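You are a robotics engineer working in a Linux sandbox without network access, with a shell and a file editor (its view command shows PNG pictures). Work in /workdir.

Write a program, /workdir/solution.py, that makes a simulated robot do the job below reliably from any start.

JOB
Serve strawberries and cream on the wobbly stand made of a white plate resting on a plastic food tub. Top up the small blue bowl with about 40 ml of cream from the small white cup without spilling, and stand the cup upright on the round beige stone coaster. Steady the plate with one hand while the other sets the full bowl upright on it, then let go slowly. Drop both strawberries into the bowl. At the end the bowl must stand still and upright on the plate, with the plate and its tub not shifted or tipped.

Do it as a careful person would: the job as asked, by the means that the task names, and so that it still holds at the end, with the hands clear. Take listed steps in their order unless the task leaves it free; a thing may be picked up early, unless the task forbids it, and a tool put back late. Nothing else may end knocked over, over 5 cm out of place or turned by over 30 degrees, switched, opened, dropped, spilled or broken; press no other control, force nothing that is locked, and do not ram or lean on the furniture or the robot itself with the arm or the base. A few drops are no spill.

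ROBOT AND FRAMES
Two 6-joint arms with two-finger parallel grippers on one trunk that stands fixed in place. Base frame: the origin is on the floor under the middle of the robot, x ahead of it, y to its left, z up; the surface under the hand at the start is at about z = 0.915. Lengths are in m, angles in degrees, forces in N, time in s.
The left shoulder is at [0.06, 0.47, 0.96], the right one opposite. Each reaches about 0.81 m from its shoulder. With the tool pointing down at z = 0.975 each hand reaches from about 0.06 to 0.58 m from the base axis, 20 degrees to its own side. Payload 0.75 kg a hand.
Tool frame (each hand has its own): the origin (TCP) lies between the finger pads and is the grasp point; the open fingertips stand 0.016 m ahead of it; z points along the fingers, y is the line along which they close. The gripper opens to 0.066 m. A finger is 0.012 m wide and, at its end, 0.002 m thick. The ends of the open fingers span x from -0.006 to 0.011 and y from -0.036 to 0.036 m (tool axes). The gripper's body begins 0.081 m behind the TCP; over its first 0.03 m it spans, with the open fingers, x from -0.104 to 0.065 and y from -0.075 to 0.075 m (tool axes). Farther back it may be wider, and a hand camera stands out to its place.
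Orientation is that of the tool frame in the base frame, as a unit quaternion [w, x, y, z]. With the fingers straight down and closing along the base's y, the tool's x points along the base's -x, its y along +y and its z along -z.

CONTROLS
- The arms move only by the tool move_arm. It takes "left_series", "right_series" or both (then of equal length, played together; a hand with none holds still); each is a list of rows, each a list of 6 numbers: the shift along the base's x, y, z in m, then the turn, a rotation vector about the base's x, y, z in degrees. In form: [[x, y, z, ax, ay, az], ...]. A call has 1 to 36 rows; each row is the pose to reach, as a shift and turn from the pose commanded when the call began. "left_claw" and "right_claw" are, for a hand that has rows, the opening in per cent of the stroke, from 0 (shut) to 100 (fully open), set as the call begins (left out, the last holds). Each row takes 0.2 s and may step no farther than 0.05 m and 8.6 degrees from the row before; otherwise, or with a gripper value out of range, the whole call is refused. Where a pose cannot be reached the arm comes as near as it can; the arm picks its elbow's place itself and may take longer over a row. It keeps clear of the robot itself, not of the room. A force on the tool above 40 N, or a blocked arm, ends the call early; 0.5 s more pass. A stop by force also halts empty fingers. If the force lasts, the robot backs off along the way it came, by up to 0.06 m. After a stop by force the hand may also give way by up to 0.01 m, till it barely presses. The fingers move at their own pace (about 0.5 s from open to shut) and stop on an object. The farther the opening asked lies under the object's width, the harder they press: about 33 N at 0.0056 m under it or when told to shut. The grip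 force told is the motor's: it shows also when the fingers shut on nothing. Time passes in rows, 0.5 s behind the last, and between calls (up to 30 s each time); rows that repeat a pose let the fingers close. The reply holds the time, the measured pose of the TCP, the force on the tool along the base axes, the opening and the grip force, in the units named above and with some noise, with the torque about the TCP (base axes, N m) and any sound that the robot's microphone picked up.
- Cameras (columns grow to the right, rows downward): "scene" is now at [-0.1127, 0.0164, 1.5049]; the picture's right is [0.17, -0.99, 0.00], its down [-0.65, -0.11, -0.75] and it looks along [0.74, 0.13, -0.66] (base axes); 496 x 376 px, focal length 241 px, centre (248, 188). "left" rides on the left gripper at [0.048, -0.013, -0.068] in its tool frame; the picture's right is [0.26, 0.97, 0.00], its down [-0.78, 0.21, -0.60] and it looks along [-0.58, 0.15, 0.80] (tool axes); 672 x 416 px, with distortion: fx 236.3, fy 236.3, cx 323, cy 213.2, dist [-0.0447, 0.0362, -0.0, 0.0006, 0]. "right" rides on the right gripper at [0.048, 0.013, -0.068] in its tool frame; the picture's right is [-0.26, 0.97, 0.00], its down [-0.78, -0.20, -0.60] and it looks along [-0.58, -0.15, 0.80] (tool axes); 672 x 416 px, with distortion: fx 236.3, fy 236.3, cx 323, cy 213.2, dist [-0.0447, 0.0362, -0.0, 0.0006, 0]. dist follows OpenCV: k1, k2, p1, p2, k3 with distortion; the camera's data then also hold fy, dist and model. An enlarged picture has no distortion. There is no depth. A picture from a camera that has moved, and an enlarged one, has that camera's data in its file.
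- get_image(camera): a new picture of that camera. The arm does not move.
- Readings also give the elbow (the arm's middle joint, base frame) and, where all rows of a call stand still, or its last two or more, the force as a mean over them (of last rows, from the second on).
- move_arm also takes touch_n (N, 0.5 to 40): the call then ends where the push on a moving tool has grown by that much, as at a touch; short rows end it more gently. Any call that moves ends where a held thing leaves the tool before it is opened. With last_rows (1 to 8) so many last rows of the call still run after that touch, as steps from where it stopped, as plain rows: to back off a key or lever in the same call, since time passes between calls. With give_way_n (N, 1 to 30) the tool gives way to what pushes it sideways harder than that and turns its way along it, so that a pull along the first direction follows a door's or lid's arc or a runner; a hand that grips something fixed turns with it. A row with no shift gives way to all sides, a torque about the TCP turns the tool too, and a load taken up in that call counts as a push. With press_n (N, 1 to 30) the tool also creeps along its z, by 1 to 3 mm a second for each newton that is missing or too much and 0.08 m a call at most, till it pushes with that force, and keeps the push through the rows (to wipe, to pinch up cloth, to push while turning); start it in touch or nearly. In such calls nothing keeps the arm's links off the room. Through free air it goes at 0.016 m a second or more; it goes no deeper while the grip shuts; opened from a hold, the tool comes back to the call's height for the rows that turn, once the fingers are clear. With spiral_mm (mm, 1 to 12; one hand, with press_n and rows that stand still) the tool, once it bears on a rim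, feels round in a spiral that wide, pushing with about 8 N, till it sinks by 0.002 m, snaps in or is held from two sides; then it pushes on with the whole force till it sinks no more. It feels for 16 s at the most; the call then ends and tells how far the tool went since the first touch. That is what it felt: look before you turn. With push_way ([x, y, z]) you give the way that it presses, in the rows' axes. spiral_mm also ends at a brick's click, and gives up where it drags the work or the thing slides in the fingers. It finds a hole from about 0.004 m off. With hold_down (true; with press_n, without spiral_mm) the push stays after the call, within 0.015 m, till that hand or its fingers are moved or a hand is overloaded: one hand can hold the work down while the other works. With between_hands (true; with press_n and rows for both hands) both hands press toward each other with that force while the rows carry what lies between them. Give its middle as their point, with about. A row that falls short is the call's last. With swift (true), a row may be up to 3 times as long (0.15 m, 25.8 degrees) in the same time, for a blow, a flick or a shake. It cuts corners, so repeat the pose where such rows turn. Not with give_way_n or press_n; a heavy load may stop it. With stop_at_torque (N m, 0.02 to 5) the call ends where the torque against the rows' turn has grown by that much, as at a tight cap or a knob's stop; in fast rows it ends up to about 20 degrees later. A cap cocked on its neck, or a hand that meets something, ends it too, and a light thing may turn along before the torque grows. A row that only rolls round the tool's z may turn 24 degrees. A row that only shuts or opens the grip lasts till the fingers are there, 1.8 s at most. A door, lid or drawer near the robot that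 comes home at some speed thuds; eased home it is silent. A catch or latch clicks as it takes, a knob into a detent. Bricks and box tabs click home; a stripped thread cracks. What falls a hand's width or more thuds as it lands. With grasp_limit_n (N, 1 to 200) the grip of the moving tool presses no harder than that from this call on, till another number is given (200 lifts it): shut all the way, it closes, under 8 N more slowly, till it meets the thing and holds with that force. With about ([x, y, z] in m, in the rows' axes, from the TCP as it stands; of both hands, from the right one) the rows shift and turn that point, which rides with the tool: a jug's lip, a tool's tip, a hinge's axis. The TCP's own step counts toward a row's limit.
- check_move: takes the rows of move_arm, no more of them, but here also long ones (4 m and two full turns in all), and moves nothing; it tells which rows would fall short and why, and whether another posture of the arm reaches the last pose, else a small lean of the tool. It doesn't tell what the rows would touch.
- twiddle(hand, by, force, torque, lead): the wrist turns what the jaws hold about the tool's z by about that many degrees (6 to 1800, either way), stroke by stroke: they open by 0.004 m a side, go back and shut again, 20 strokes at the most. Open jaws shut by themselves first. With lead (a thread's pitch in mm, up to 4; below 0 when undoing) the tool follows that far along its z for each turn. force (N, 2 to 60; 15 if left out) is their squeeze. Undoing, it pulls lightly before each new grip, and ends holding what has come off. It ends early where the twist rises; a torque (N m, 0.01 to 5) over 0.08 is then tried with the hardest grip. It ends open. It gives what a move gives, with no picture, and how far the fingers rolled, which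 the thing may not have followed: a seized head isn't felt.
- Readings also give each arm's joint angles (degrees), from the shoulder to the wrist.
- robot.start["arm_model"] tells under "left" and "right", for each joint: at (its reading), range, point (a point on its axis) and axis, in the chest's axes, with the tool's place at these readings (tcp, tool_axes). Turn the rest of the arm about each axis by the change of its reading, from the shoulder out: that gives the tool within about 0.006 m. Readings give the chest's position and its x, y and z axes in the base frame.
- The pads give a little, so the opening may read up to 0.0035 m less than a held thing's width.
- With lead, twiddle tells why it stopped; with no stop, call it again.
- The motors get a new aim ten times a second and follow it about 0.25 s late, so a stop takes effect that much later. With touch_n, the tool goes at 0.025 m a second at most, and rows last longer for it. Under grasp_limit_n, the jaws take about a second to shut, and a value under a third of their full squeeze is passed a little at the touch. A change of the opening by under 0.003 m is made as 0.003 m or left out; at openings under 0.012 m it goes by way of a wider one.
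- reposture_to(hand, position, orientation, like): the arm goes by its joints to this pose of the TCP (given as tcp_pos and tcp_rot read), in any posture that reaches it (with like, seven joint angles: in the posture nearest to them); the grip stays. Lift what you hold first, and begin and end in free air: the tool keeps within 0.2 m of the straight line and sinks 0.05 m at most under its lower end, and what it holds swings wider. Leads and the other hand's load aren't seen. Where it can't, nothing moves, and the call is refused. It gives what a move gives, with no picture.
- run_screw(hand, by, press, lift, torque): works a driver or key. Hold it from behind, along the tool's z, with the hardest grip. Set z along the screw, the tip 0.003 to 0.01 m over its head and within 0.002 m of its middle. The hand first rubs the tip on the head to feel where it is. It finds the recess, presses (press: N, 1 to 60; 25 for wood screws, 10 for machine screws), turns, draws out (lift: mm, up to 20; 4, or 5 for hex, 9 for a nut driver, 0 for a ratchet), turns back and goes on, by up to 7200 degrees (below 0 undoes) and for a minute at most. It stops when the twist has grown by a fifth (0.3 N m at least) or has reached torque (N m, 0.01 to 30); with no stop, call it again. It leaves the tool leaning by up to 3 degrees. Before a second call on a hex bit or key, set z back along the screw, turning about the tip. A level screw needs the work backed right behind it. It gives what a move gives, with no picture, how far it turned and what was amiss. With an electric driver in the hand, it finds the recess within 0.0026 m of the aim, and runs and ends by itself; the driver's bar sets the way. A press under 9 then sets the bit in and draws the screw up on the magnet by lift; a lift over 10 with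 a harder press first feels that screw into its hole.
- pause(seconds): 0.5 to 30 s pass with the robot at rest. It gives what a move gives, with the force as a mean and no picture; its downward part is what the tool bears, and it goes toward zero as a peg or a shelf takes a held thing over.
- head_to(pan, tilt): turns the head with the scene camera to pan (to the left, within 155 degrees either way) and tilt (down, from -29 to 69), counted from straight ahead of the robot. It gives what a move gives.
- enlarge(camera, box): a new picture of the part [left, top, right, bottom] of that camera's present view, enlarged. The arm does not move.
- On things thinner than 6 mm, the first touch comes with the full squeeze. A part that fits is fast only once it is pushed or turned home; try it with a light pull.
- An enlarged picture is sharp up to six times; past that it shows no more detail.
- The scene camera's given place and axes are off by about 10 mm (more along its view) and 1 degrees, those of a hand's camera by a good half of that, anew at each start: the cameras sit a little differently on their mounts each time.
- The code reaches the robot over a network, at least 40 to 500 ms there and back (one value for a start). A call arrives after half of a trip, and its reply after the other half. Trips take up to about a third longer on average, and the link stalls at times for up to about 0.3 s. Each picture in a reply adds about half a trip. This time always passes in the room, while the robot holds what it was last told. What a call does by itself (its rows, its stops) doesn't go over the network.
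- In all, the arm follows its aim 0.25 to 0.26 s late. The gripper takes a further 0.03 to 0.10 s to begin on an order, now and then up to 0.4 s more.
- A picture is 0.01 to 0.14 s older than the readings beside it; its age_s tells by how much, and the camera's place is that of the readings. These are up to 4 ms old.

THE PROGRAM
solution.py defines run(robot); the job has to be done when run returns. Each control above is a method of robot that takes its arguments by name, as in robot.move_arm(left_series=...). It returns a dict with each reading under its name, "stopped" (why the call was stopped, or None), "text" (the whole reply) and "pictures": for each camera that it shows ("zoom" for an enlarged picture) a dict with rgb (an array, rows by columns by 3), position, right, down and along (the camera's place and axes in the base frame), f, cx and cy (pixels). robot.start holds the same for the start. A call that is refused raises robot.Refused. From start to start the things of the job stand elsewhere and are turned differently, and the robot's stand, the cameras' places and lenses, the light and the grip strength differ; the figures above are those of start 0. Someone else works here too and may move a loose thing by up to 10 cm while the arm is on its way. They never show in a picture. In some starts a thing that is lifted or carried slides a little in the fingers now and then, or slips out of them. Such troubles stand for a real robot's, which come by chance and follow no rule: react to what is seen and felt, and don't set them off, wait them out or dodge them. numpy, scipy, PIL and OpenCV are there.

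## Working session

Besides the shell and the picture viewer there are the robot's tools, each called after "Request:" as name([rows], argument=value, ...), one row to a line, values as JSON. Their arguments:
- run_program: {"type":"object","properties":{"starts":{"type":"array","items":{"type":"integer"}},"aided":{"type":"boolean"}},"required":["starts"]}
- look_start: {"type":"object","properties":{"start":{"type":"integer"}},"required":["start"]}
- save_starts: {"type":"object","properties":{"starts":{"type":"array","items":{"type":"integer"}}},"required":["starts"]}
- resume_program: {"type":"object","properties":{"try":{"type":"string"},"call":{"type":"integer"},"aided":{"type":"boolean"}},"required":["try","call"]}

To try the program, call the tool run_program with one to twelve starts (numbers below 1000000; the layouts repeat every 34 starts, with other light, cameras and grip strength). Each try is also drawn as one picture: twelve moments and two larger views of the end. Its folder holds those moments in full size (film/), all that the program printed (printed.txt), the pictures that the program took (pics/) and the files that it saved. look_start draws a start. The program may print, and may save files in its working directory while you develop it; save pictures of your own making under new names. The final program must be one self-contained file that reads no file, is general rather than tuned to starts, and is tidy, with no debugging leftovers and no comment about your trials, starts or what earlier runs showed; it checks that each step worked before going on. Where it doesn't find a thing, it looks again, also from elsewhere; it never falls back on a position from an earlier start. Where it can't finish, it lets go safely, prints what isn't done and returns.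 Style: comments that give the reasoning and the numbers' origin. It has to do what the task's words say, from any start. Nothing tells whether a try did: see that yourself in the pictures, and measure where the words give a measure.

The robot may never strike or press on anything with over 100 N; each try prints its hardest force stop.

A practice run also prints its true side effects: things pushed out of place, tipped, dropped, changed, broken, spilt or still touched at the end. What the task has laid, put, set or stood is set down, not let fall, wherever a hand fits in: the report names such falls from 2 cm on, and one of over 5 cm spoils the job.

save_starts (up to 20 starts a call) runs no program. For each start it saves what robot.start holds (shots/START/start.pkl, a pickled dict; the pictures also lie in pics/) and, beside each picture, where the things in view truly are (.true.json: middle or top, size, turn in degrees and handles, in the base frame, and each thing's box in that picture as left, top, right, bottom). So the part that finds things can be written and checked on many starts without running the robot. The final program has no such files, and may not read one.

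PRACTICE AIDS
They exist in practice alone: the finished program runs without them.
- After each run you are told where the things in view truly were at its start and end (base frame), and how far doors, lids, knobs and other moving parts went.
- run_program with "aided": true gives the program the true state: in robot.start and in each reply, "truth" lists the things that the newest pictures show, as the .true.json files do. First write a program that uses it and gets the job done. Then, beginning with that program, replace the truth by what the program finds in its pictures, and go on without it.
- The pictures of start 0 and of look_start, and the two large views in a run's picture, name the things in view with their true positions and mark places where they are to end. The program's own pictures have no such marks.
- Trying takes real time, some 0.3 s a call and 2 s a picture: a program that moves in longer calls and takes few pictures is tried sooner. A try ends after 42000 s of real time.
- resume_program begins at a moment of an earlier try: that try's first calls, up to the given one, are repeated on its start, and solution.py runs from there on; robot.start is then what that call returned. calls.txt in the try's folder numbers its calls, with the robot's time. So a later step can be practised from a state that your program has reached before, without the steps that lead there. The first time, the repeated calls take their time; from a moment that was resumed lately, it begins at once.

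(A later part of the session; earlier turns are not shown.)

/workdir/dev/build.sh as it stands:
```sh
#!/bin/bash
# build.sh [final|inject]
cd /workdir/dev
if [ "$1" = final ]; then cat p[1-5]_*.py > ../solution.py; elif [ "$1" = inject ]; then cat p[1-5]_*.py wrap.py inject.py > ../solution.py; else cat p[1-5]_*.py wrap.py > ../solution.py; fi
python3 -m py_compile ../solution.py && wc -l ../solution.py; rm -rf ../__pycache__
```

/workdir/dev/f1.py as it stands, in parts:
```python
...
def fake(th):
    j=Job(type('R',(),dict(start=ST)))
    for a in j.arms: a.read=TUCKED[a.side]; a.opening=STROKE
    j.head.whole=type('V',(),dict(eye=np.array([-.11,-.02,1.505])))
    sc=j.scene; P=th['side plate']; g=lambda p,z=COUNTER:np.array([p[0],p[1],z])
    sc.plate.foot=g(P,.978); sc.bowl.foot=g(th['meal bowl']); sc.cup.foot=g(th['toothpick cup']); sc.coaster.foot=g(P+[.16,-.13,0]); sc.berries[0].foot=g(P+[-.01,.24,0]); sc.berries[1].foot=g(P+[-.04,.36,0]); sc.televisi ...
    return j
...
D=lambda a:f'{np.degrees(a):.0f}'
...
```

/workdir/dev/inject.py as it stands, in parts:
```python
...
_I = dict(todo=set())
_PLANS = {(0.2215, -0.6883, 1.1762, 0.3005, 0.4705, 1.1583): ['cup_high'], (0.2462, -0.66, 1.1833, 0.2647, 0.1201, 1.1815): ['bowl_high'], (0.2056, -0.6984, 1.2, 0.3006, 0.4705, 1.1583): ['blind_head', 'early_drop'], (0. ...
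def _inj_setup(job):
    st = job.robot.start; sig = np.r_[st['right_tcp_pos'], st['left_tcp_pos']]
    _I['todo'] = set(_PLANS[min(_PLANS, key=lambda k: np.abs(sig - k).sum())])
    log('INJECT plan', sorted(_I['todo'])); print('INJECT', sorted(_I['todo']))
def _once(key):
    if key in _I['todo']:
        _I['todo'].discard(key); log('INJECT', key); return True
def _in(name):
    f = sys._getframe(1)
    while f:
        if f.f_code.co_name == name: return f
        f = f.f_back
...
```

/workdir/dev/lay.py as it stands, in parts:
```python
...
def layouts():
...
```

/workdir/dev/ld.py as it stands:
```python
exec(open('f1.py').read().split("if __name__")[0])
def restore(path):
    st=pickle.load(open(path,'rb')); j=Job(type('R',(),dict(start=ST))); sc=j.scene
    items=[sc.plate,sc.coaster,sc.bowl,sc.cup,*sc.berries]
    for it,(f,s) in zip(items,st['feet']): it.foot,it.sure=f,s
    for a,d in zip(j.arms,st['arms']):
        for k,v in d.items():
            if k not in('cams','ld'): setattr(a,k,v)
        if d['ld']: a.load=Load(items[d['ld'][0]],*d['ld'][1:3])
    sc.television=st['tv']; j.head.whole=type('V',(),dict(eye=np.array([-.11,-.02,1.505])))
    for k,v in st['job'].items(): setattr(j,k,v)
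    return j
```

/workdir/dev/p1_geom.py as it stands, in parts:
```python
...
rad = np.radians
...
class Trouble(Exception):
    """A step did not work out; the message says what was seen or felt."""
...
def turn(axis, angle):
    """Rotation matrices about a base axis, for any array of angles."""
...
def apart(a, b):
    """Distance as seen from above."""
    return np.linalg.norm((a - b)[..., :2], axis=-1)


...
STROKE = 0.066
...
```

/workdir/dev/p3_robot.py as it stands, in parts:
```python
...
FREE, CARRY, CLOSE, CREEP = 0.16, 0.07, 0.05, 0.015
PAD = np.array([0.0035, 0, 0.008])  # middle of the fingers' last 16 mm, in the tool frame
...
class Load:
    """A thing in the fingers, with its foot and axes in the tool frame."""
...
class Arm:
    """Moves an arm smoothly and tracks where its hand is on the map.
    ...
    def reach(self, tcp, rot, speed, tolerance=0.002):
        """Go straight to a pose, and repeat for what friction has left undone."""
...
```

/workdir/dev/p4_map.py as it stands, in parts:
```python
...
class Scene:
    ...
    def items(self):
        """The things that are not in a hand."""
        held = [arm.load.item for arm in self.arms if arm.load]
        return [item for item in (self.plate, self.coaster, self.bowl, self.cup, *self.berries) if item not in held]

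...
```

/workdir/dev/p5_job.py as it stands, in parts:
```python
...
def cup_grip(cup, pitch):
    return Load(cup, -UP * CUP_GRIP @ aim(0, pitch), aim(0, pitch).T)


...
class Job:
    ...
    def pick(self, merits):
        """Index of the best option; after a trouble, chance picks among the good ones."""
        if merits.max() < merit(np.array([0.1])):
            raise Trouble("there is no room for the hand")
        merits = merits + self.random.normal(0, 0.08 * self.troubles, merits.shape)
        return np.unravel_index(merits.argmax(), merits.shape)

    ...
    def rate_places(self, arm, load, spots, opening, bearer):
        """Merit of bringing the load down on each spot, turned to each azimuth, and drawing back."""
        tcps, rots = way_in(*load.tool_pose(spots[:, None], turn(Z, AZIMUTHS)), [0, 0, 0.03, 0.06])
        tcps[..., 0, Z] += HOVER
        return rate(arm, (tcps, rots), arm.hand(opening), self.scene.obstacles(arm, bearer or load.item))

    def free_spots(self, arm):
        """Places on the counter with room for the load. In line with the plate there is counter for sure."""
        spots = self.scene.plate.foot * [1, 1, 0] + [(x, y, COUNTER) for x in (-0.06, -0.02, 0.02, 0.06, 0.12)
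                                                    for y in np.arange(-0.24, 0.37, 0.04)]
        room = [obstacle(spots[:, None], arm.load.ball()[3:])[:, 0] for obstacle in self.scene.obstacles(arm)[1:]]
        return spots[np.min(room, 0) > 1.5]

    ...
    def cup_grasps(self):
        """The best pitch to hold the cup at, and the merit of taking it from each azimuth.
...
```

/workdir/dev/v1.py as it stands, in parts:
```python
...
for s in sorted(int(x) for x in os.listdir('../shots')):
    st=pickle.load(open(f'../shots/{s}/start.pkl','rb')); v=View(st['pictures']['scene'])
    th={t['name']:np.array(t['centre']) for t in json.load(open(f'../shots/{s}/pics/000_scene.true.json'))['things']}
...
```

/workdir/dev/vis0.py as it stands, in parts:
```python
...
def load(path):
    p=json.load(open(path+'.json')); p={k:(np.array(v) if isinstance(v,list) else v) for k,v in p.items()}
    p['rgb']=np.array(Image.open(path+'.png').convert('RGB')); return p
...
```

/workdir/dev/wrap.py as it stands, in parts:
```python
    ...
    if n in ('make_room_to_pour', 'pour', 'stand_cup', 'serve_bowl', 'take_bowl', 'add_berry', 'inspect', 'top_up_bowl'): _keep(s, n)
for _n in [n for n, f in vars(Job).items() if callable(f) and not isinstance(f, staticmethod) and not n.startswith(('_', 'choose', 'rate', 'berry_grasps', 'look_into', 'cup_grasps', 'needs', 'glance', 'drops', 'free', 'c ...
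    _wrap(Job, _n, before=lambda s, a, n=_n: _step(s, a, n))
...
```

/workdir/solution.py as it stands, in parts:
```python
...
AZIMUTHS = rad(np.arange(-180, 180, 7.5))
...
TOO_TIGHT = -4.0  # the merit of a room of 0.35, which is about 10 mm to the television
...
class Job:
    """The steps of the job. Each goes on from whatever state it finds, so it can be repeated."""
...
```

```bash
cd /workdir && grep -v "fit_load\|review_\|located\|locate_\|seek_" runs/018_start42/log.txt | sed -n '18,75p' | cut -c1-210; cat runs/018_start42/printed.txt
```

```text
[  28.1 c25]     grip r 0.0660 -> 0.0661 0.0 tcp [ 197.4 -521.5 1142.9]
[  34.2 c26]     travel r to [ 304.3 -183.9 1149.3] [53. 80.] q [49. -1. 74.  0. 97. -3.] miss [0.4 0.8 0.7] learnt [[0.0, 0.2], [-0.1, 0.1]]
[  34.2 c27]   f010 calibrate sup 1.00 seen 1.00 score 0.39/0.12 chi 1 d [ 4.3  2.5 -1.7] [-0.  -0.   0.1]
[  34.2 c30]   f013 sight_plate sup 0.98 seen 0.90 score 0.34/0.06 chi 1 d [10.1 12.8  0.6] [ 0.   0.3  0.  -1.8  0.3 -0.6]
[  34.2 c30]     r error [10.1 12.8  0.6] [ 0.   0.3  0.  -1.8  0.3 -0.6] tcp [ 318.5 -173.6 1148.7] [41. 80.]
[  34.2 c30]     pick merit -0.14
[  34.2 c30] == approach right cup     (real 140)
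[  40.7 c31]     grip r 0.0660 -> 0.0661 0.1 tcp [ 319.7 -173.6 1148.8]
[  47.5 c32]     travel r to [ 567.7 -299.4 1012.7] [-30.  46.] q [ 31.  18.  86. -44.  60.  79.] miss [-1.1  1.6 -2.8] learnt [[0.0, 0.1], [-0.0, -0.3]]
[  47.5 c37]   f017 sight_cup sup 0.40 seen 0.90 score 0.11/0.04 chi 28 d [41.9  3.9 -2.8] [  1.6   1.3   0.5   2.4  -0.9 -11.3]
[  47.5 c37] TROUBLE in sight the right camera does not show the cup where it was
[  47.5 c37] == take_stock (real 197)
[  47.5 c37] == tuck left (real 197)
[  47.5 c37] == tuck right (real 197)
[  64.6 c39]     travel r to [ 208.4 -507.5 1143.8] [-21.  90.] q [-20. -37. 106.  -0. 111.  -0.] miss [ 0.8 -1.  -0.2] learnt [[0.3, 0.2], [0.1, -0.0]]
[  64.6 c47] == top_up_bowl (real 257)
[  64.6 c47] == make_room_to_pour (real 257)
[  64.6 c47] == take_cup (real 260)
[  64.6 c47] == introduce right (real 260)
[  64.6 c47] == overlook right plate (real 260)
[  64.6 c47]     pick merit 0.73
[  73.1 c48]     grip r 0.0660 -> 0.0661 0.2 tcp [ 208.1 -508.6 1142.8]
[  79.5 c49]     travel r to [ 281.6 -149.  1149.3] [37. 80.] q [57. -1. 75. -4. 97. 19.] miss [-0.1 -0.8 -0.9] learnt [[0.2, 0.3], [-0.1, 0.0]]
[  79.5 c52]   f027 sight_plate sup 0.95 seen 0.94 score 0.34/0.34 chi 0 d [0.1 1.1 0.1] [ 0.   0.   0.  -0.2  0.3 -0.3]
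[  79.5 c52]     r error [10.2 13.9  0.6] [ 0.1  0.3  0.  -2.   0.6 -1. ] tcp [ 281.1 -148.8 1148.3] [34. 81.]
[  79.5 c52]     pick merit -0.59
[  79.5 c52] == approach right cup     (real 301)
[  84.6 c53]     grip r 0.0660 -> 0.0661 0.0 tcp [ 281.8 -148.6 1148.5]
[  91.8 c54]     travel r to [ 574.6 -344.7 1012.7] [-60.  46.] q [ 28.  29.  69. -44.  83.  94.] miss [ 0.1  0.6 -1.9] learnt [[0.2, 0.2], [-0.2, -0.0]]
[  91.8 c57]   f030 sight_cup sup 0.88 seen 1.00 score 0.32/0.06 chi 0 d [ 7.2 -5.  -0.1] [ 0.1 -0.1  0.   1.  -0.2 -2. ]
[  91.8 c57]     r error [17.4  8.9  0.6] [ 0.1  0.2  0.1 -1.   0.4 -3. ] tcp [ 581.4 -347.1 1010.3] [-59.  47.]
[  95.7 c58]     line r to [ 586.8 -365.7  987.6] [-60.  46.] miss [-0.5 -0.6  0.2] [0.3 0.1 0. ]
[  95.7 c59]   f031 sight_cup sup 0.81 seen 1.00 score 0.29/0.29 chi 0 d [ 0.8 -0.3 -0.3] [ 0.   0.  -0.1  0.   0.1  0. ]
[  95.7 c59]     r error [18.2  8.6  0.3] [ 0.2  0.2 -0.  -1.   0.5 -2.9] tcp [ 587.  -367.5  988.7] [-60.  46.]
[  99.0 c60]     line r to [ 595.5 -380.8  969.6] [-60.  46.] miss [-0.2  0.4 -0.2] [-0.2 -0.1  0.1]
[  99.0 c61]   f032 sight_cup sup 0.65 seen 1.00 score 0.23/0.22 chi 0 d [ 1.3  0.9 -0.4] [-0.  -0.  -0.1  0.1  0.3  0.3]
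[  99.0 c61]     r error [19.5  9.5 -0. ] [ 0.2  0.2 -0.1 -0.9  0.8 -2.7] tcp [ 595.7 -381.2  970.1] [-61.  46.]
[ 102.6 c62]     line r to [ 605.9 -398.8  948. ] [-60.  46.] miss [0.3 1.  0.4] [-0.  -0.1  0. ]
[ 105.0 c63]     grip r 0.0000 -> 0.0566 32.9 tcp [ 606.  -398.1  948.3]
[ 105.0 c64]     load 0.0566 slid 0.6 firm True [23.8  0.5 24.1] foot [ 606.1 -399.   915.1] axis [-0.1 -0.3]
[ 108.3 c65]       truth toothpick cup [ 588. -406.  979.] tilt 1
[ 108.3 c65]     line r to [ 605.7 -399.2  994.5] [-60.  46.] miss [-0.3  0.8 -7.5] [ 0.2  0.6 -0.2]
[ 108.3 c66]     load 0.0562 slid 0.6 firm True [23.8  0.5 24.1] foot [ 605.4 -399.4  954.3] axis [ 0.6 -0.1]
[ 108.3 c66] == pour  (real 401)
[ 108.3 c66]     pick merit -0.09
[ 113.8 c67]       truth toothpick cup [ 591. -420.  942.] tilt 94
[ 113.8 c67] STOPPED stopped in row 15 (right hand): the held thing left the tool; the commanded pose is now the measured one [(0.0661, 0.1), (0.0, 25.3)]
[ 113.8 c67] SOUND heard: thud
[ 114.8 c68] TROUBLE in travel the right arm stopped: stopped in row 15 (right hand): the held thing left the tool; the commanded pose is now the measured one
[ 114.8 c68] == take_stock (real 449)
[ 114.8 c68] TROUBLE in check_load the cup is not in the hand
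[ 114.8 c68] == tuck left (real 449)
[ 114.8 c68] == tuck right (real 449)
[ 124.3 c70]     travel r to [ 217.7 -510.9 1143.1] [-21.  90.] q [-20. -37. 106.  -0. 111.  -0.] miss [ 0.  -1.7  0.1] learnt [[0.0, 0.0], [-0.1, -0.1]]
[ 145.7 c103] == top_up_bowl (real 621)
[ 145.7 c103] == make_room_to_pour (real 621)
[ 167.1 c131] == overlook right plate (real 712)
[ 167.1 c131]     pick merit 0.54
Trouble: the right camera does not show the cup where it was.
Trouble: the right arm stopped: stopped in row 15 (right hand): the held thing left the tool; the commanded pose is now the measured one.
Trouble: the cup is nowhere to be seen.
Trouble: the cup is nowhere to be seen.
Trouble: the cup is nowhere to be seen.
Trouble: the cup is nowhere to be seen.
Not done: topping up the bowl, standing the cup on the coaster, setting the bowl on the plate, dropping the first strawberry in, dropping the second strawberry in, checking the result.
```

```bash
cd /workdir && grep -n "STOPPED\|SOUND" runs/01[5-9]*/log.txt runs/020*/log.txt | cut -c1-220 | head -40; grep -n "take_bowl" -A45 runs/016_start30/log.txt | grep -v "review_\|located\|locate_\|seek_\|sight_\|error" | cut -c1-200 | head -50
```

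```text
runs/015_start0/log.txt:235:[ 225.6 c140] STOPPED stopped in row 3 (right hand): the force on the tool passed its limit at 40 N (the readings are from after the stop); the commanded pose is now the measured one
runs/015_start0/log.txt:271:[ 246.1 c154] STOPPED stopped in row 5 (right hand): the force on the tool passed its limit at 40 N (the readings are from after the stop); the commanded pose is now the measured one
runs/015_start0/log.txt:282:[ 250.8 c158] STOPPED stopped in row 4 (right hand): the force on the tool passed its limit at 40 N (the readings are from after the stop); the commanded pose is now the measured one
runs/015_start0/log.txt:291:[ 253.9 c161] STOPPED stopped in row 5 (right hand): the force on the tool passed its limit at 40 N (the readings are from after the stop); the commanded pose is now the measured one
runs/015_start0/log.txt:300:[ 257.1 c164] STOPPED stopped in row 5 (right hand): the force on the tool passed its limit at 40 N (the readings are from after the stop); the commanded pose is now the measured one
runs/015_start0/log.txt:309:[ 260.4 c167] STOPPED stopped in row 6 (right hand): the force on the tool passed its limit at 40 N (the readings are from after the stop); the commanded pose is now the measured one
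runs/016_start30/log.txt:215:[ 208.8 c132] STOPPED stopped in row 10 (right hand): the held thing left the tool; the commanded pose is now the measured one
runs/017_start7/log.txt:133:[ 114.0 c74] STOPPED stopped in row 12 (right hand): the held thing left the tool; the commanded pose is now the measured one [(0.066, 0.0), (0.0, 24.1)]
runs/018_start42/log.txt:100:[ 113.8 c67] STOPPED stopped in row 15 (right hand): the held thing left the tool; the commanded pose is now the measured one [(0.0661, 0.1), (0.0, 25.3)]
runs/018_start42/log.txt:101:[ 113.8 c67] SOUND heard: thud
187:[ 183.4 c115] == take_bowl (real 814)
188-[ 183.4 c115]     pick merit -0.05
189-[ 183.4 c115] == approach right bowl     (real 815)
190-[ 184.7 c116]     grip r 0.0240 -> 0.024 0.1 tcp [ 175.3 -530.6 1140.9]
191-[ 192.2 c117]     travel r to [ 361.5 -178.7 1042.1] [-5. 59.] q [ 54.   5.  92. -28.  68.  52.] miss [0.7 1.5 0.6] learnt [[0.0, -0.0], [0.1, -0.1]]
197-[ 195.3 c122]     line r to [ 376.9 -180.2 1016.4] [-5. 59.] miss [ 0.6  0.9 -0.1] [ 0.2 -0.3 -0. ]
200-[ 197.4 c124]     line r to [ 389.6 -181.4  994.9] [-5. 59.] miss [-0.6 -0.1  0.6] [ 0.  -0.2 -0.1]
203-[ 199.5 c126]     line r to [ 402.4 -182.6  973.5] [-5. 59.] miss [ 0.6 -0.7 -0.1] [-0.2  0.   0. ]
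204-[ 201.3 c127]     grip r 0.0000 -> 0.0053 32.5 tcp [ 403.3 -183.3  973.2]
205-[ 201.3 c128]   f052 check_load sup 0.98 seen 0.67 score 0.25/0.24 chi 1 d [ 0.3 -1.2  0. ] [-0.6 -0.1  0.3]
206-[ 201.3 c128]     load 0.0053 [ 31.4 -33.4  54.9] foot [ 409.1 -225.   914.6] axis [-0.1 -0. ]
207-[ 203.6 c129]       truth meal bowl [ 424. -222.  948.] tilt 1
208-[ 203.6 c129]     line r to [ 403.3 -183.3  981.2] [-6. 59.] miss [-1.7 -0.4 -5.6] [-0.4  0.6  0. ]
209-[ 205.4 c130]       truth meal bowl [ 426. -221.  954.] tilt 1
210-[ 205.4 c130]       truth food tub [411.  10. 945.] tilt 0
211-[ 205.4 c130]     line r to [ 403.3 -183.3  981.2] [-6. 59.] miss [ 0.5  0.4 -0.1] [-0.2  0.3 -0.1]
212-[ 205.4 c131]   f053 check_load sup 0.98 seen 0.67 score 0.25/0.22 chi 1 d [ 0.2 -1.3  0. ] [-0.6 -0.   0.4]
213-[ 205.4 c131]     load 0.0053 [ 31.4 -33.4  54.9] foot [ 408.8 -224.8  922.6] axis [0.3 0.3]
214-[ 208.8 c132]       truth meal bowl [ 410. -188.  945.] tilt 0
215-[ 208.8 c132] STOPPED stopped in row 10 (right hand): the held thing left the tool; the commanded pose is now the measured one
216-[ 209.6 c133] TROUBLE in line the right arm stopped: stopped in row 10 (right hand): the held thing left the tool; the commanded pose is now the measured one
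217-[ 209.6 c133] == take_stock (real 969)
218-[ 209.6 c134]   f054 check_load sup 0.62 seen 1.00 score 0.16/0.08 chi 248 d [-28.4  10.5 -47.8] [-18.8   9.5   9.3]
219-[ 209.6 c134]     load 0.0 [ 31.4 -33.4  54.9] foot [ 409.3 -225.   981.7] axis [-0.3 -0.2]
220-[ 212.7 c135]       truth side plate [411.  10. 988.] tilt 0
221-[ 212.7 c135]     line r to [ 403.3 -183.3 1087.7] [-6. 59.] miss [-0.6  0.7  0.8] [-0.  -0.   0.1]
222-[ 212.7 c135] == stand_aside right plate  (real 986)
223-[ 212.7 c135]     pick merit -0.61
224-[ 219.0 c136]     travel r to [ 252.7 -182.7 1088.5] [ 9. 59.] q [ 68. -11. 102. -27.  74.  47.] miss [-0.  -0.4  2.3] learnt [[-0.2, 0.1], [0.1, -0.1]]
--
236:[ 219.0 c141] == take_bowl (real 1027)
237-[ 219.0 c141] == set_down right plate   (real 1027)
238-[ 219.0 c141]     pick merit -0.03
239-[ 231.2 c143]       force r 19 [-11.4 -13.8  -5.7] q [28.  50.2 75.8]
240-[ 231.2 c143]     travel r to [ 354.5    8.8 1087.7] [77. 59.] q [ 53.  28.  50.  13.  74. -40.] miss [ 1.4 -0.9  0. ] learnt [[-0.2, -0.0], [0.1, -0.2]]
242-[ 231.2 c145]   f061 check_load sup 0.42 seen 0.62 score 0.07/0.06 chi 12 d [-2.9  3.2 -6.2] [-2.5 -6.8  1.9]
243-[ 231.2 c145] TROUBLE in check_load the bowl is not in the hand
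244-[ 231.2 c145] == take_stock (real 1092)
245-[ 233.1 c146]       force r 24 [13.6 17.7  9.2] q [28.  50.9 75.3]
246-[ 233.1 c146]     grip r 0.0240 -> 0.024 0.0 tcp [ 356.4    8.1 1084.7]
247-[ 234.3 c147]     line r to [ 355.8    7.9 1087.7] [77. 59.] miss [-0.1 -0.6  2.2] [-0.  -0.1  0.4]
248-[ 234.3 c147] == tuck right (real 1107)
249-[ 244.7 c149]     travel r to [ 175.2 -527.4 1140.5] [-21.  90.] q [-20. -37. 106.   0. 111.  -0.] miss [ 0.4 -0.7 -1.5] learnt [[-0.2, 0.2], [0.1, -0.1]]
262-[ 244.7 c156] == serve_bowl (real 1170)
263:[ 244.7 c156] == take_bowl (real 1170)
264-[ 244.7 c156]     pick merit -0.07
265-[ 244.7 c156] == approach right bowl     (real 1170)
266-[ 248.0 c157]     grip r 0.0240 -> 0.024 0.0 tcp [ 175.6 -527.6 1138.7]
267-[ 255.1 c158]     travel r to [ 353.1 -138.4 1042.1] [-13.  59.] q [ 59.  12.  82. -30.  77.  62.] miss [-2.3  1.6 -0.7] learnt [[-0.2, 0.3], [0.1, -0.1]]
275-[ 259.1 c166]     line r to [ 368.1 -141.8 1016.4] [-13.  59.] miss [-0.8  1.  -1.2] [-0.2  0.2  0.2]
```

```bash
cd /workdir/dev && python3 - <<'EOF'
import pickle,numpy as np,re
plans={2:['detour'],4:['blind_head','early_drop'],5:['stuck_cup'],12:['stuck_bowl'],13:['on_plate'],3:['swivel_bowl']}
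P={}
for s,p in plans.items():
    st=pickle.load(open(f'../shots/{s}/start.pkl','rb')); P[tuple(st['right_tcp_pos']+st['left_tcp_pos'])]=p
t=open('inject.py').read()
t=re.sub(r"_PLANS = .*\n",f"_PLANS = {P}\n",t)
t=t.replace("    _I['todo'] = set(_PLANS[min(_PLANS, key=lambda k: np.abs(sig - k).sum())])\n","    _I['todo'] = set(sum([v for k, v in _PLANS.items() if np.abs(sig - k).sum() < 0.003], []))\n")
t+='''_rate_coaster, _set_down = Job.rate_coaster, Job.set_down
def rate_coaster(self, load):
    return -50 if sys._getframe(1).f_code.co_name == 'put_cup_on_coaster' and _once('detour') else _rate_coaster(self, load)
def set_down(self, arm, *a):
    if 'stuck_' + arm.load.item.name in _I['todo']: raise Trouble('injected')
    return _set_down(self, arm, *a)
Job.rate_coaster, Job.set_down = rate_coaster, set_down
_clasp2, _hold2 = Arm.clasp, Arm.hold
def clasp2(self, limit, seconds):
    # a grasp that is turned about the closing axis stands in for a swivel
    _I['sw'] = _in('take_bowl') and _once('swivel_bowl')
    if _I['sw']:
        _I['pose'] = self.tcp, self.rot; r = self.rot @ turn(Y, rad(18)); self.reach(self.tcp + self.rot @ PAD - r @ PAD, r, CLOSE)
    _clasp2(self, limit, seconds)
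def hold2(self, item, azimuth):
    foot = item.foot; _hold2(self, item, azimuth)
    if _I['sw']:
        t, r = _I['pose']; self.load = Load(type('I', (), dict(foot=foot, shape=item.shape)), (foot - t) @ r, r.T @ turn(Z, azimuth)); self.load.item = item
Arm.clasp, Arm.hold = clasp2, hold2
'''
open('inject.py','w').write(t)
EOF
cat > t33.py <<'EOF'
exec(open('ld.py').read())
for s,dy in((33,0),(33,.004),(30,0),(30,.004),(0,0),(25,0),(5,0)):
    j=fake(layouts()[s]); R=j.right; sc=j.scene; j.to_keep=13e-6; j.first_level=j.level=.027; sc.television[Y]+=dy; sc.television[X]-=dy
    p,m=j.cup_grasps(); ld=cup_grip(sc.cup,p); o=f'{s} {dy} pitch {D(p)} take {m.max():.1f} coaster {j.rate_coaster(ld):.1f}'
    if j.rate_coaster(ld)<TOO_TIGHT:
        R.load=ld; sc.cup.foot=None; spots=j.free_spots(R); mm=j.rate_places(R,ld,spots,STROKE,None)-5*apart(spots,sc.bowl.foot)[:,None]; k,a=j.pick(mm); R.load=None; sc.cup.foot=spots[k]; j.level=.04
        p,m=j.cup_grasps(); o+=f' detour {(spots[k]-sc.plate.foot)[:2]*1000} {mm.max():.1f} az {D(AZIMUTHS[a])} -> pitch {D(p)} take {m.max():.1f} coaster {j.rate_coaster(cup_grip(sc.cup,p)):.1f}'
    print(o)
EOF
python3 t33.py; sed -i "s/'choose', 'rate',/'choose', 'rate', 'give_up',/" wrap.py; ./build.sh inject
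```

```text
33 0 pitch 39 take -3.5 coaster -2.2
33 0.004 pitch 33 take -3.2 coaster -21.8 detour [ -60. -240.] -1.0 az -30 -> pitch 55 take -0.2 coaster -0.0
30 0 pitch 33 take -2.3 coaster -0.6
30 0.004 pitch 33 take -3.7 coaster -0.6
0 0 pitch 39 take -0.7 coaster -0.1
25 0 pitch 39 take -0.8 coaster -0.6
5 0 pitch 42 take -0.7 coaster -0.9
2174 ../solution.py
```

Request:
run_program(starts=[2,3,4,5,12,13,33,30,6,11], aided=true)

```text
start 2: the program ran to its end; ended at 494 s after 275 calls; force stops 0; side effects: none; picture: runs/022_start2/film.png
truly, at the start (base frame, m): toothpick cup middle [0.585, -0.354, 0.94], turned 4.0 degrees; meal bowl middle [0.429, -0.225, 0.945], turned 5.0 degrees; sandstone coaster middle [0.57, -0.17, 0.918], turned 90.0 degrees; side plate middle [0.41, -0.04, 0.988], turned 90.0 degrees; hulled strawberry middle [0.37, 0.32, 0.933], turned 90.0 degrees; hulled strawberry middle [0.4, 0.2, 0.933], turned 90.0 degrees; television plug middle [0.305, -0.724, 0.994], turned -180.0 degrees; television middle [0.411, -0.635, 1.093], turned 90.0 degrees; bread roll middle [0.448, 0.53, 0.962]; coupon book middle [0.455, 0.565, 0.937], turned 74.0 degrees; crossword book middle [0.45, 0.535, 0.921], turned 78.0 degrees; television cord middle [0.336, -0.592, 0.933]; soda maker middle [0.472, -1.04, 1.12], turned 90.0 degrees
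truly, at the end (base frame, m): toothpick cup middle [0.577, -0.179, 0.947], turned 71.0 degrees; meal bowl middle [0.41, -0.037, 1.013], turned 21.0 degrees; sandstone coaster middle [0.57, -0.17, 0.918], turned 90.0 degrees; side plate middle [0.409, -0.039, 0.988], turned 90.0 degrees; hulled strawberry middle [0.427, -0.045, 1.017], turned 82.0 degrees; hulled strawberry middle [0.399, -0.028, 1.017], turned 112.0 degrees; television middle [0.411, -0.635, 1.093], turned 90.0 degrees; television cord middle [0.336, -0.592, 0.933]; television plug middle [0.305, -0.724, 0.994], turned -180.0 degrees; bread roll middle [0.448, 0.53, 0.962]; coupon book middle [0.455, 0.565, 0.937], turned 74.0 degrees; crossword book middle [0.45, 0.535, 0.921], turned 78.0 degrees
truly, parts that move: television power button slides from 0 (shut) to 2 (open) mm: -0 at the start, -0 to -0 on the way, -0 at the end; island linen top drawer slides from 0 (shut) to 400 (open) mm: 0 at the start, 0 to 0 on the way, 0 at the end; island pan drawer slides from 0 (shut) to 400 (open) mm: 0 at the start, 0 to 0 on the way, 0 at the end
INJECT ['detour']
Poured 41 ml of cream.
The strawberries and cream are served.

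start 3: the program ran to its end; ended at 442 s after 255 calls; force stops 0; side effects: none; picture: runs/022_start3/film.png
truly, at the start (base frame, m): toothpick cup middle [0.561, -0.246, 0.94], turned 55.0 degrees; meal bowl middle [0.424, -0.156, 0.945], turned 121.0 degrees; sandstone coaster middle [0.57, -0.12, 0.918], turned 90.0 degrees; side plate middle [0.41, 0.01, 0.988], turned 90.0 degrees; hulled strawberry middle [0.37, 0.37, 0.933], turned 90.0 degrees; hulled strawberry middle [0.4, 0.25, 0.933], turned 90.0 degrees; television plug middle [0.305, -0.673, 0.994], turned -180.0 degrees; television middle [0.41, -0.585, 1.093], turned 90.0 degrees; television cord middle [0.336, -0.541, 0.933]; food tub middle [0.41, 0.01, 0.945], turned 90.0 degrees; soda maker middle [0.473, -0.99, 1.12], turned 90.0 degrees; wrapped straw middle [0.57, 0.19, 0.918], turned 82.0 degrees
truly, at the end (base frame, m): toothpick cup middle [0.584, -0.119, 0.947], turned 106.0 degrees; meal bowl middle [0.413, 0.017, 1.013], turned 155.0 degrees; sandstone coaster middle [0.57, -0.12, 0.918], turned 90.0 degrees; side plate middle [0.411, 0.011, 0.988], turned 90.0 degrees; hulled strawberry middle [0.403, 0.03, 1.017], turned 46.0 degrees; hulled strawberry middle [0.428, 0.005, 1.012], turned 16.0 degrees; television middle [0.41, -0.585, 1.093], turned 90.0 degrees; television plug middle [0.305, -0.673, 0.994], turned -180.0 degrees; television cord middle [0.336, -0.541, 0.933]; bread roll middle [0.448, 0.58, 0.962]; crossword book middle [0.45, 0.585, 0.921], turned 78.0 degrees; coupon book middle [0.455, 0.615, 0.937], turned 74.0 degrees
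truly, parts that move: television power button slides from 0 (shut) to 2 (open) mm: -0 at the start, -0 to -0 on the way, -0 at the end; island linen top drawer slides from 0 (shut) to 400 (open) mm: 0 at the start, 0 to 0 on the way, 0 at the end; island pan drawer slides from 0 (shut) to 400 (open) mm: 0 at the start, 0 to 0 on the way, 0 at the end
INJECT ['swivel_bowl']
Poured 41 ml of cream.
Trouble: the bowl has slid in the fingers.
The strawberries and cream are served.

start 4: the program ran to its end; ended at 456 s after 281 calls; force stops 0; side effects: none; picture: runs/022_start4/film.png
truly, at the start (base frame, m): toothpick cup middle [0.66, -0.402, 0.94], turned -15.0 degrees; meal bowl middle [0.499, -0.292, 0.945], turned -80.0 degrees; sandstone coaster middle [0.67, -0.22, 0.918], turned 90.0 degrees; side plate middle [0.51, -0.09, 0.988], turned 90.0 degrees; hulled strawberry middle [0.47, 0.27, 0.933], turned 90.0 degrees; hulled strawberry middle [0.5, 0.15, 0.933], turned 90.0 degrees; television plug middle [0.405, -0.774, 0.994], turned -180.0 degrees; television middle [0.51, -0.685, 1.093], turned 90.0 degrees; bread roll middle [0.548, 0.48, 0.962]; coupon book middle [0.555, 0.515, 0.937], turned 74.0 degrees; crossword book middle [0.55, 0.485, 0.921], turned 78.0 degrees; television cord middle [0.436, -0.642, 0.933]
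truly, at the end (base frame, m): toothpick cup middle [0.674, -0.221, 0.947], turned 58.0 degrees; meal bowl middle [0.514, -0.088, 1.013], turned -56.0 degrees; sandstone coaster middle [0.67, -0.22, 0.918], turned 90.0 degrees; side plate middle [0.51, -0.09, 0.988], turned 91.0 degrees; hulled strawberry middle [0.5, -0.082, 1.016], turned 62.0 degrees; hulled strawberry middle [0.531, -0.095, 1.011], turned 13.0 degrees; television cord middle [0.436, -0.642, 0.933]; television middle [0.51, -0.685, 1.093], turned 90.0 degrees; television plug middle [0.405, -0.774, 0.994], turned -180.0 degrees; bread roll middle [0.548, 0.48, 0.962]; coupon book middle [0.555, 0.515, 0.937], turned 74.0 degrees; crossword book middle [0.55, 0.485, 0.921], turned 78.0 degrees
truly, parts that move: television power button slides from 0 (shut) to 2 (open) mm: -0 at the start, -0 to -0 on the way, -0 at the end; island linen top drawer slides from 0 (shut) to 400 (open) mm: 0 at the start, 0 to 0 on the way, 0 at the end; remote power button slides from 0 (shut) to 2 (open) mm: -0 at the start, -0 to -0 on the way, -0 at the end; island pan drawer slides from 0 (shut) to 400 (open) mm: 0 at the start, 0 to 0 on the way, 0 at the end
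INJECT ['blind_head', 'early_drop']
Poured 41 ml of cream.
Trouble: the left arm stopped: it fell short of its aim.
Trouble: the left arm stopped: it fell short of its aim.
The strawberries and cream are served.

start 5: the program ran to its end; ended at 279 s after 194 calls; force stops 0; side effects: toothpick cup tipped; spilled 14 ml or g; toothpick cup was dropped, not set down; something was spilt; picture: runs/022_start5/film.png
truly, at the start (base frame, m): toothpick cup middle [0.718, -0.394, 0.94], turned -7.0 degrees; meal bowl middle [0.547, -0.28, 0.945], turned 118.0 degrees; sandstone coaster middle [0.67, -0.22, 0.918], turned 90.0 degrees; side plate middle [0.51, -0.09, 0.988], turned 90.0 degrees; hulled strawberry middle [0.47, 0.27, 0.933], turned 90.0 degrees; hulled strawberry middle [0.5, 0.15, 0.933], turned 90.0 degrees; television plug middle [0.405, -0.774, 0.994], turned -180.0 degrees; television middle [0.51, -0.685, 1.093], turned 90.0 degrees; bread roll middle [0.548, 0.48, 0.962]; television cord middle [0.436, -0.642, 0.933]; coupon book middle [0.555, 0.515, 0.937], turned 74.0 degrees; crossword book middle [0.55, 0.485, 0.921], turned 78.0 degrees
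truly, at the end (base frame, m): meal bowl middle [0.488, -0.25, 0.945], turned 125.0 degrees; sandstone coaster middle [0.67, -0.22, 0.918], turned 90.0 degrees; side plate middle [0.51, -0.09, 0.988], turned 90.0 degrees; hulled strawberry middle [0.47, 0.27, 0.933], turned 90.0 degrees; hulled strawberry middle [0.5, 0.15, 0.933], turned 90.0 degrees; bread roll middle [0.548, 0.48, 0.962]; coupon book middle [0.555, 0.515, 0.937], turned 74.0 degrees; crossword book middle [0.55, 0.485, 0.921], turned 78.0 degrees; food tub middle [0.51, -0.09, 0.945], turned 90.0 degrees
truly, parts that move: television power button slides from 0 (shut) to 2 (open) mm: -0 at the start, -0 to -0 on the way, -0 at the end; island linen top drawer slides from 0 (shut) to 400 (open) mm: 0 at the start, 0 to 0 on the way, 0 at the end
INJECT ['stuck_cup']
Poured 38 ml of cream.
Trouble: injected.
Trouble: injected.
Trouble: injected.
Trouble: injected.
Trouble: injected.
Trouble: injected.
Trouble: injected.
Trouble: injected.
Trouble: injected.
Trouble: injected.
Trouble: injected.
Trouble: injected.
Not done: standing the cup on the coaster, setting the bowl on the plate, dropping the first strawberry in, dropping the second strawberry in, checking the result.

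start 12: the program ran to its end; ended at 639 s after 419 calls; force stops 0; side effects: none; picture: runs/022_start12/film.png
truly, at the start (base frame, m): toothpick cup middle [0.589, -0.252, 0.94], turned -54.0 degrees; meal bowl middle [0.401, -0.124, 0.945], turned 178.0 degrees; sandstone coaster middle [0.57, -0.12, 0.918], turned 90.0 degrees; side plate middle [0.41, 0.01, 0.988], turned 90.0 degrees; hulled strawberry middle [0.37, 0.37, 0.933], turned 90.0 degrees; hulled strawberry middle [0.4, 0.25, 0.933], turned 90.0 degrees; television plug middle [0.305, -0.673, 0.994], turned -180.0 degrees; television middle [0.412, -0.585, 1.093], turned 90.0 degrees; bread roll middle [0.448, 0.58, 0.962]; television cord middle [0.336, -0.542, 0.933]; crossword book middle [0.45, 0.585, 0.921], turned 78.0 degrees; coupon book middle [0.455, 0.615, 0.937], turned 74.0 degrees; soda maker middle [0.473, -0.99, 1.12], turned 90.0 degrees
truly, at the end (base frame, m): toothpick cup middle [0.572, -0.12, 0.947], turned 12.0 degrees; meal bowl middle [0.278, -0.416, 0.945], turned 147.0 degrees; sandstone coaster middle [0.57, -0.12, 0.918], turned 90.0 degrees; side plate middle [0.41, 0.011, 0.988], turned 90.0 degrees; hulled strawberry middle [0.37, 0.37, 0.933], turned 90.0 degrees; hulled strawberry middle [0.4, 0.25, 0.933], turned 90.0 degrees; television cord middle [0.336, -0.542, 0.933]; television middle [0.412, -0.585, 1.093], turned 90.0 degrees; bread roll middle [0.448, 0.58, 0.962]; crossword book middle [0.45, 0.585, 0.921], turned 78.0 degrees; coupon book middle [0.455, 0.615, 0.937], turned 74.0 degrees; magnesium bottle middle [0.485, -0.6, 0.96], turned 90.0 degrees; calcium bottle middle [0.48, -0.665, 0.96], turned 90.0 degrees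; island linen top drawer middle [0.491, -0.4, 0.735], slid to 0.0 (shut 0.0, open 0.4); lid middle [0.41, 0.011, 0.973], turned 90.0 degrees; food tub middle [0.41, 0.011, 0.945], turned 90.0 degrees
truly, parts that move: television power button slides from 0 (shut) to 2 (open) mm: -0 at the start, -0 to -0 on the way, -0 at the end; island linen top drawer slides from 0 (shut) to 400 (open) mm: 0 at the start, 0 to 0 on the way, 0 at the end; island pan drawer slides from 0 (shut) to 400 (open) mm: 0 at the start, 0 to 0 on the way, 0 at the end
INJECT ['stuck_bowl']
Poured 41 ml of cream.
Trouble: injected.
Trouble: injected.
Trouble: injected.
Trouble: injected.
Trouble: injected.
Trouble: injected.
Trouble: injected.
Trouble: injected.
Trouble: injected.
Trouble: injected.
Trouble: injected.
Trouble: injected.
Not done: setting the bowl on the plate, dropping the first strawberry in, dropping the second strawberry in, checking the result.

start 13: the program ran to its end; ended at 746 s after 442 calls; force stops 0; side effects: none; picture: runs/022_start13/film.png
truly, at the start (base frame, m): toothpick cup middle [0.611, -0.333, 0.94], turned 11.0 degrees; meal bowl middle [0.419, -0.321, 0.945], turned 130.0 degrees; sandstone coaster middle [0.67, -0.22, 0.918], turned 90.0 degrees; side plate middle [0.51, -0.09, 0.988], turned 90.0 degrees; hulled strawberry middle [0.47, 0.27, 0.933], turned 90.0 degrees; hulled strawberry middle [0.5, 0.15, 0.933], turned 90.0 degrees; lid middle [0.51, -0.09, 0.973], turned 90.0 degrees; bread roll middle [0.548, 0.48, 0.962]; food tub middle [0.51, -0.09, 0.945], turned 90.0 degrees; coupon book middle [0.555, 0.515, 0.937], turned 74.0 degrees; crossword book middle [0.55, 0.485, 0.921], turned 78.0 degrees
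truly, at the end (base frame, m): toothpick cup middle [0.671, -0.22, 0.947], turned 98.0 degrees; meal bowl middle [0.514, -0.09, 1.013], turned -116.0 degrees; sandstone coaster middle [0.67, -0.22, 0.918], turned 90.0 degrees; side plate middle [0.51, -0.088, 0.988], turned 90.0 degrees; hulled strawberry middle [0.529, -0.084, 1.017], turned 101.0 degrees; hulled strawberry middle [0.502, -0.108, 1.017], turned 44.0 degrees; television cord middle [0.436, -0.642, 0.933]; television middle [0.51, -0.685, 1.093], turned 90.0 degrees; bread roll middle [0.548, 0.48, 0.962]; coupon book middle [0.555, 0.515, 0.937], turned 74.0 degrees; crossword book middle [0.55, 0.485, 0.921], turned 78.0 degrees
truly, parts that move: television power button slides from 0 (shut) to 2 (open) mm: -0 at the start, -0 to -0 on the way, -0 at the end; island linen top drawer slides from 0 (shut) to 400 (open) mm: 0 at the start, 0 to 0 on the way, 0 at the end; island pan drawer slides from 0 (shut) to 400 (open) mm: 0 at the start, 0 to 0 on the way, 0 at the end
INJECT ['on_plate']
Poured 42 ml of cream.
Trouble: the right arm stopped: it fell short of its aim.
Trouble: the bowl has slid in the fingers.
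Trouble: the right arm stopped: it fell short of its aim.
Trouble: the strawberry is not in the hand.
Trouble: the left arm stopped: it fell short of its aim.
Trouble: the left arm stopped: it fell short of its aim.
Trouble: the left arm stopped: it fell short of its aim.
Trouble: the left arm stopped: it fell short of its aim.
Trouble: the left arm stopped: it fell short of its aim.
Trouble: the left arm stopped: it fell short of its aim.
Trouble: the left arm stopped: it fell short of its aim.
The strawberries and cream are served.

start 33: the program ran to its end; ended at 469 s after 257 calls; force stops 0; side effects: none; picture: runs/022_start33/film.png
truly, at the start (base frame, m): toothpick cup middle [0.608, -0.373, 0.94], turned -32.0 degrees; meal bowl middle [0.413, -0.18, 0.945], turned 74.0 degrees; sandstone coaster middle [0.57, -0.17, 0.918], turned 90.0 degrees; side plate middle [0.41, -0.04, 0.988], turned 90.0 degrees; hulled strawberry middle [0.37, 0.32, 0.933], turned 90.0 degrees; hulled strawberry middle [0.4, 0.2, 0.933], turned 90.0 degrees; bread roll middle [0.448, 0.53, 0.962]; coupon book middle [0.455, 0.565, 0.937], turned 74.0 degrees; crossword book middle [0.45, 0.535, 0.921], turned 78.0 degrees; lid middle [0.41, -0.04, 0.973], turned 90.0 degrees; food tub middle [0.41, -0.04, 0.945], turned 90.0 degrees
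truly, at the end (base frame, m): toothpick cup middle [0.572, -0.168, 0.947], turned 6.0 degrees; meal bowl middle [0.411, -0.034, 1.013], turned 92.0 degrees; sandstone coaster middle [0.571, -0.17, 0.918], turned 90.0 degrees; side plate middle [0.41, -0.038, 0.988], turned 90.0 degrees; hulled strawberry middle [0.402, -0.018, 1.017], turned 72.0 degrees; hulled strawberry middle [0.422, -0.049, 1.012], turned -7.0 degrees; television middle [0.41, -0.635, 1.093], turned 90.0 degrees; television cord middle [0.336, -0.592, 0.933]; television plug middle [0.305, -0.724, 0.994], turned -180.0 degrees; bread roll middle [0.448, 0.53, 0.962]; coupon book middle [0.455, 0.565, 0.937], turned 74.0 degrees; crossword book middle [0.45, 0.535, 0.921], turned 78.0 degrees
truly, parts that move: television power button slides from 0 (shut) to 2 (open) mm: -0 at the start, -0 to -0 on the way, -0 at the end; island linen top drawer slides from 0 (shut) to 400 (open) mm: 0 at the start, 0 to 0 on the way, 0 at the end; island pan drawer slides from 0 (shut) to 400 (open) mm: 0 at the start, 0 to 0 on the way, 0 at the end
INJECT []
Poured 40 ml of cream.
The strawberries and cream are served.

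start 30: the program ran to its end; ended at 380 s after 221 calls; force stops 0; side effects: none; picture: runs/022_start30/film.png
truly, at the start (base frame, m): toothpick cup middle [0.559, -0.332, 0.94], turned 3.0 degrees; meal bowl middle [0.426, -0.222, 0.945], turned 166.0 degrees; sandstone coaster middle [0.57, -0.12, 0.918], turned 90.0 degrees; side plate middle [0.41, 0.01, 0.988], turned 90.0 degrees; hulled strawberry middle [0.37, 0.37, 0.933], turned 90.0 degrees; hulled strawberry middle [0.4, 0.25, 0.933], turned 90.0 degrees; television plug middle [0.305, -0.674, 0.994], turned -180.0 degrees; television middle [0.412, -0.585, 1.093], turned 90.0 degrees; bread roll middle [0.448, 0.58, 0.962]; television cord middle [0.337, -0.542, 0.933]; crossword book middle [0.45, 0.585, 0.921], turned 78.0 degrees; coupon book middle [0.455, 0.615, 0.937], turned 74.0 degrees; soda maker middle [0.472, -0.99, 1.12], turned 90.0 degrees
truly, at the end (base frame, m): toothpick cup middle [0.574, -0.12, 0.947], turned 90.0 degrees; meal bowl middle [0.413, 0.015, 1.013], turned -120.0 degrees; sandstone coaster middle [0.57, -0.12, 0.918], turned 90.0 degrees; side plate middle [0.41, 0.011, 0.988], turned 90.0 degrees; hulled strawberry middle [0.398, 0.023, 1.017], turned 86.0 degrees; hulled strawberry middle [0.431, 0.006, 1.011], turned 26.0 degrees; television middle [0.412, -0.585, 1.093], turned 90.0 degrees; television plug middle [0.305, -0.674, 0.994], turned -180.0 degrees; television cord middle [0.337, -0.542, 0.933]; bread roll middle [0.448, 0.58, 0.962]; crossword book middle [0.45, 0.585, 0.921], turned 78.0 degrees; coupon book middle [0.455, 0.615, 0.937], turned 74.0 degrees
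truly, parts that move: television power button slides from 0 (shut) to 2 (open) mm: -0 at the start, -0 to -0 on the way, -0 at the end; island linen top drawer slides from 0 (shut) to 400 (open) mm: 0 at the start, 0 to 0 on the way, 0 at the end; island pan drawer slides from 0 (shut) to 400 (open) mm: 0 at the start, 0 to 0 on the way, 0 at the end
INJECT []
Poured 41 ml of cream.
The strawberries and cream are served.

start 6: the program ran to its end; ended at 497 s after 331 calls; force stops 0; side effects: none; picture: runs/022_start6/film.png
truly, at the start (base frame, m): toothpick cup middle [0.604, -0.42, 0.94], turned 16.0 degrees; meal bowl middle [0.451, -0.335, 0.945], turned -102.0 degrees; sandstone coaster middle [0.67, -0.32, 0.918], turned 90.0 degrees; side plate middle [0.51, -0.19, 0.988], turned 90.0 degrees; hulled strawberry middle [0.47, 0.17, 0.933], turned 90.0 degrees; hulled strawberry middle [0.5, 0.05, 0.933], turned 90.0 degrees; bread roll middle [0.548, 0.38, 0.962]; coupon book middle [0.555, 0.415, 0.937], turned 74.0 degrees; crossword book middle [0.55, 0.385, 0.921], turned 78.0 degrees; food tub middle [0.51, -0.19, 0.945], turned 90.0 degrees
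truly, at the end (base frame, m): toothpick cup middle [0.671, -0.32, 0.947], turned 77.0 degrees; meal bowl middle [0.507, -0.186, 1.013], turned -85.0 degrees; sandstone coaster middle [0.67, -0.32, 0.918], turned 90.0 degrees; side plate middle [0.51, -0.189, 0.988], turned 90.0 degrees; hulled strawberry middle [0.525, -0.191, 1.017], turned 89.0 degrees; hulled strawberry middle [0.488, -0.195, 1.012], turned 92.0 degrees; television power button middle [0.51, -0.494, 1.005], slid to -0.0 (shut 0.0, open 0.002); television cord middle [0.436, -0.741, 0.933]; television middle [0.51, -0.785, 1.093], turned 90.0 degrees; bread roll middle [0.548, 0.38, 0.962]; coupon book middle [0.555, 0.415, 0.937], turned 74.0 degrees; television plug middle [0.405, -0.873, 0.994], turned -180.0 degrees; crossword book middle [0.55, 0.385, 0.921], turned 78.0 degrees
truly, parts that move: television power button slides from 0 (shut) to 2 (open) mm: -0 at the start, -0 to -0 on the way, -0 at the end; island linen top drawer slides from 0 (shut) to 400 (open) mm: 0 at the start, 0 to 0 on the way, 0 at the end; island pan drawer slides from 0 (shut) to 400 (open) mm: 0 at the start, 0 to 0 on the way, 0 at the end
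INJECT []
Poured 41 ml of cream.
Trouble: the left arm stopped: it fell short of its aim.
The strawberries and cream are served.

start 11: the program ran to its end; ended at 396 s after 225 calls; force stops 0; side effects: none; picture: runs/022_start11/film.png
truly, at the start (base frame, m): toothpick cup middle [0.663, -0.364, 0.94], turned 33.0 degrees; meal bowl middle [0.442, -0.256, 0.945], turned 125.0 degrees; sandstone coaster middle [0.67, -0.22, 0.918], turned 90.0 degrees; side plate middle [0.51, -0.09, 0.988], turned 90.0 degrees; hulled strawberry middle [0.47, 0.27, 0.933], turned 90.0 degrees; hulled strawberry middle [0.5, 0.15, 0.933], turned 90.0 degrees; television plug middle [0.405, -0.774, 0.994], turned -180.0 degrees; television middle [0.51, -0.685, 1.093], turned 90.0 degrees; bread roll middle [0.548, 0.48, 0.962]; television cord middle [0.436, -0.642, 0.933]; coupon book middle [0.555, 0.515, 0.937], turned 74.0 degrees; crossword book middle [0.55, 0.485, 0.921], turned 78.0 degrees
truly, at the end (base frame, m): toothpick cup middle [0.672, -0.221, 0.947], turned 100.0 degrees; meal bowl middle [0.512, -0.085, 1.013], turned 142.0 degrees; sandstone coaster middle [0.67, -0.22, 0.918], turned 90.0 degrees; side plate middle [0.509, -0.089, 0.988], turned 90.0 degrees; hulled strawberry middle [0.494, -0.083, 1.017], turned 73.0 degrees; hulled strawberry middle [0.527, -0.092, 1.017], turned 20.0 degrees; television cord middle [0.436, -0.642, 0.933]; television middle [0.51, -0.685, 1.093], turned 90.0 degrees; television plug middle [0.405, -0.774, 0.994], turned -180.0 degrees; bread roll middle [0.548, 0.48, 0.962]; coupon book middle [0.555, 0.515, 0.937], turned 74.0 degrees; crossword book middle [0.55, 0.485, 0.921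], turned 78.0 degrees
truly, parts that move: television power button slides from 0 (shut) to 2 (open) mm: -0 at the start, -0 to -0 on the way, -0 at the end; island linen top drawer slides from 0 (shut) to 400 (open) mm: 0 at the start, 0 to 0 on the way, 0 at the end; island pan drawer slides from 0 (shut) to 400 (open) mm: 0 at the start, 0 to 0 on the way, 0 at the end
INJECT []
Poured 41 ml of cream.
Trouble: the left arm stopped: it fell short of its aim.
The strawberries and cream are served.
```

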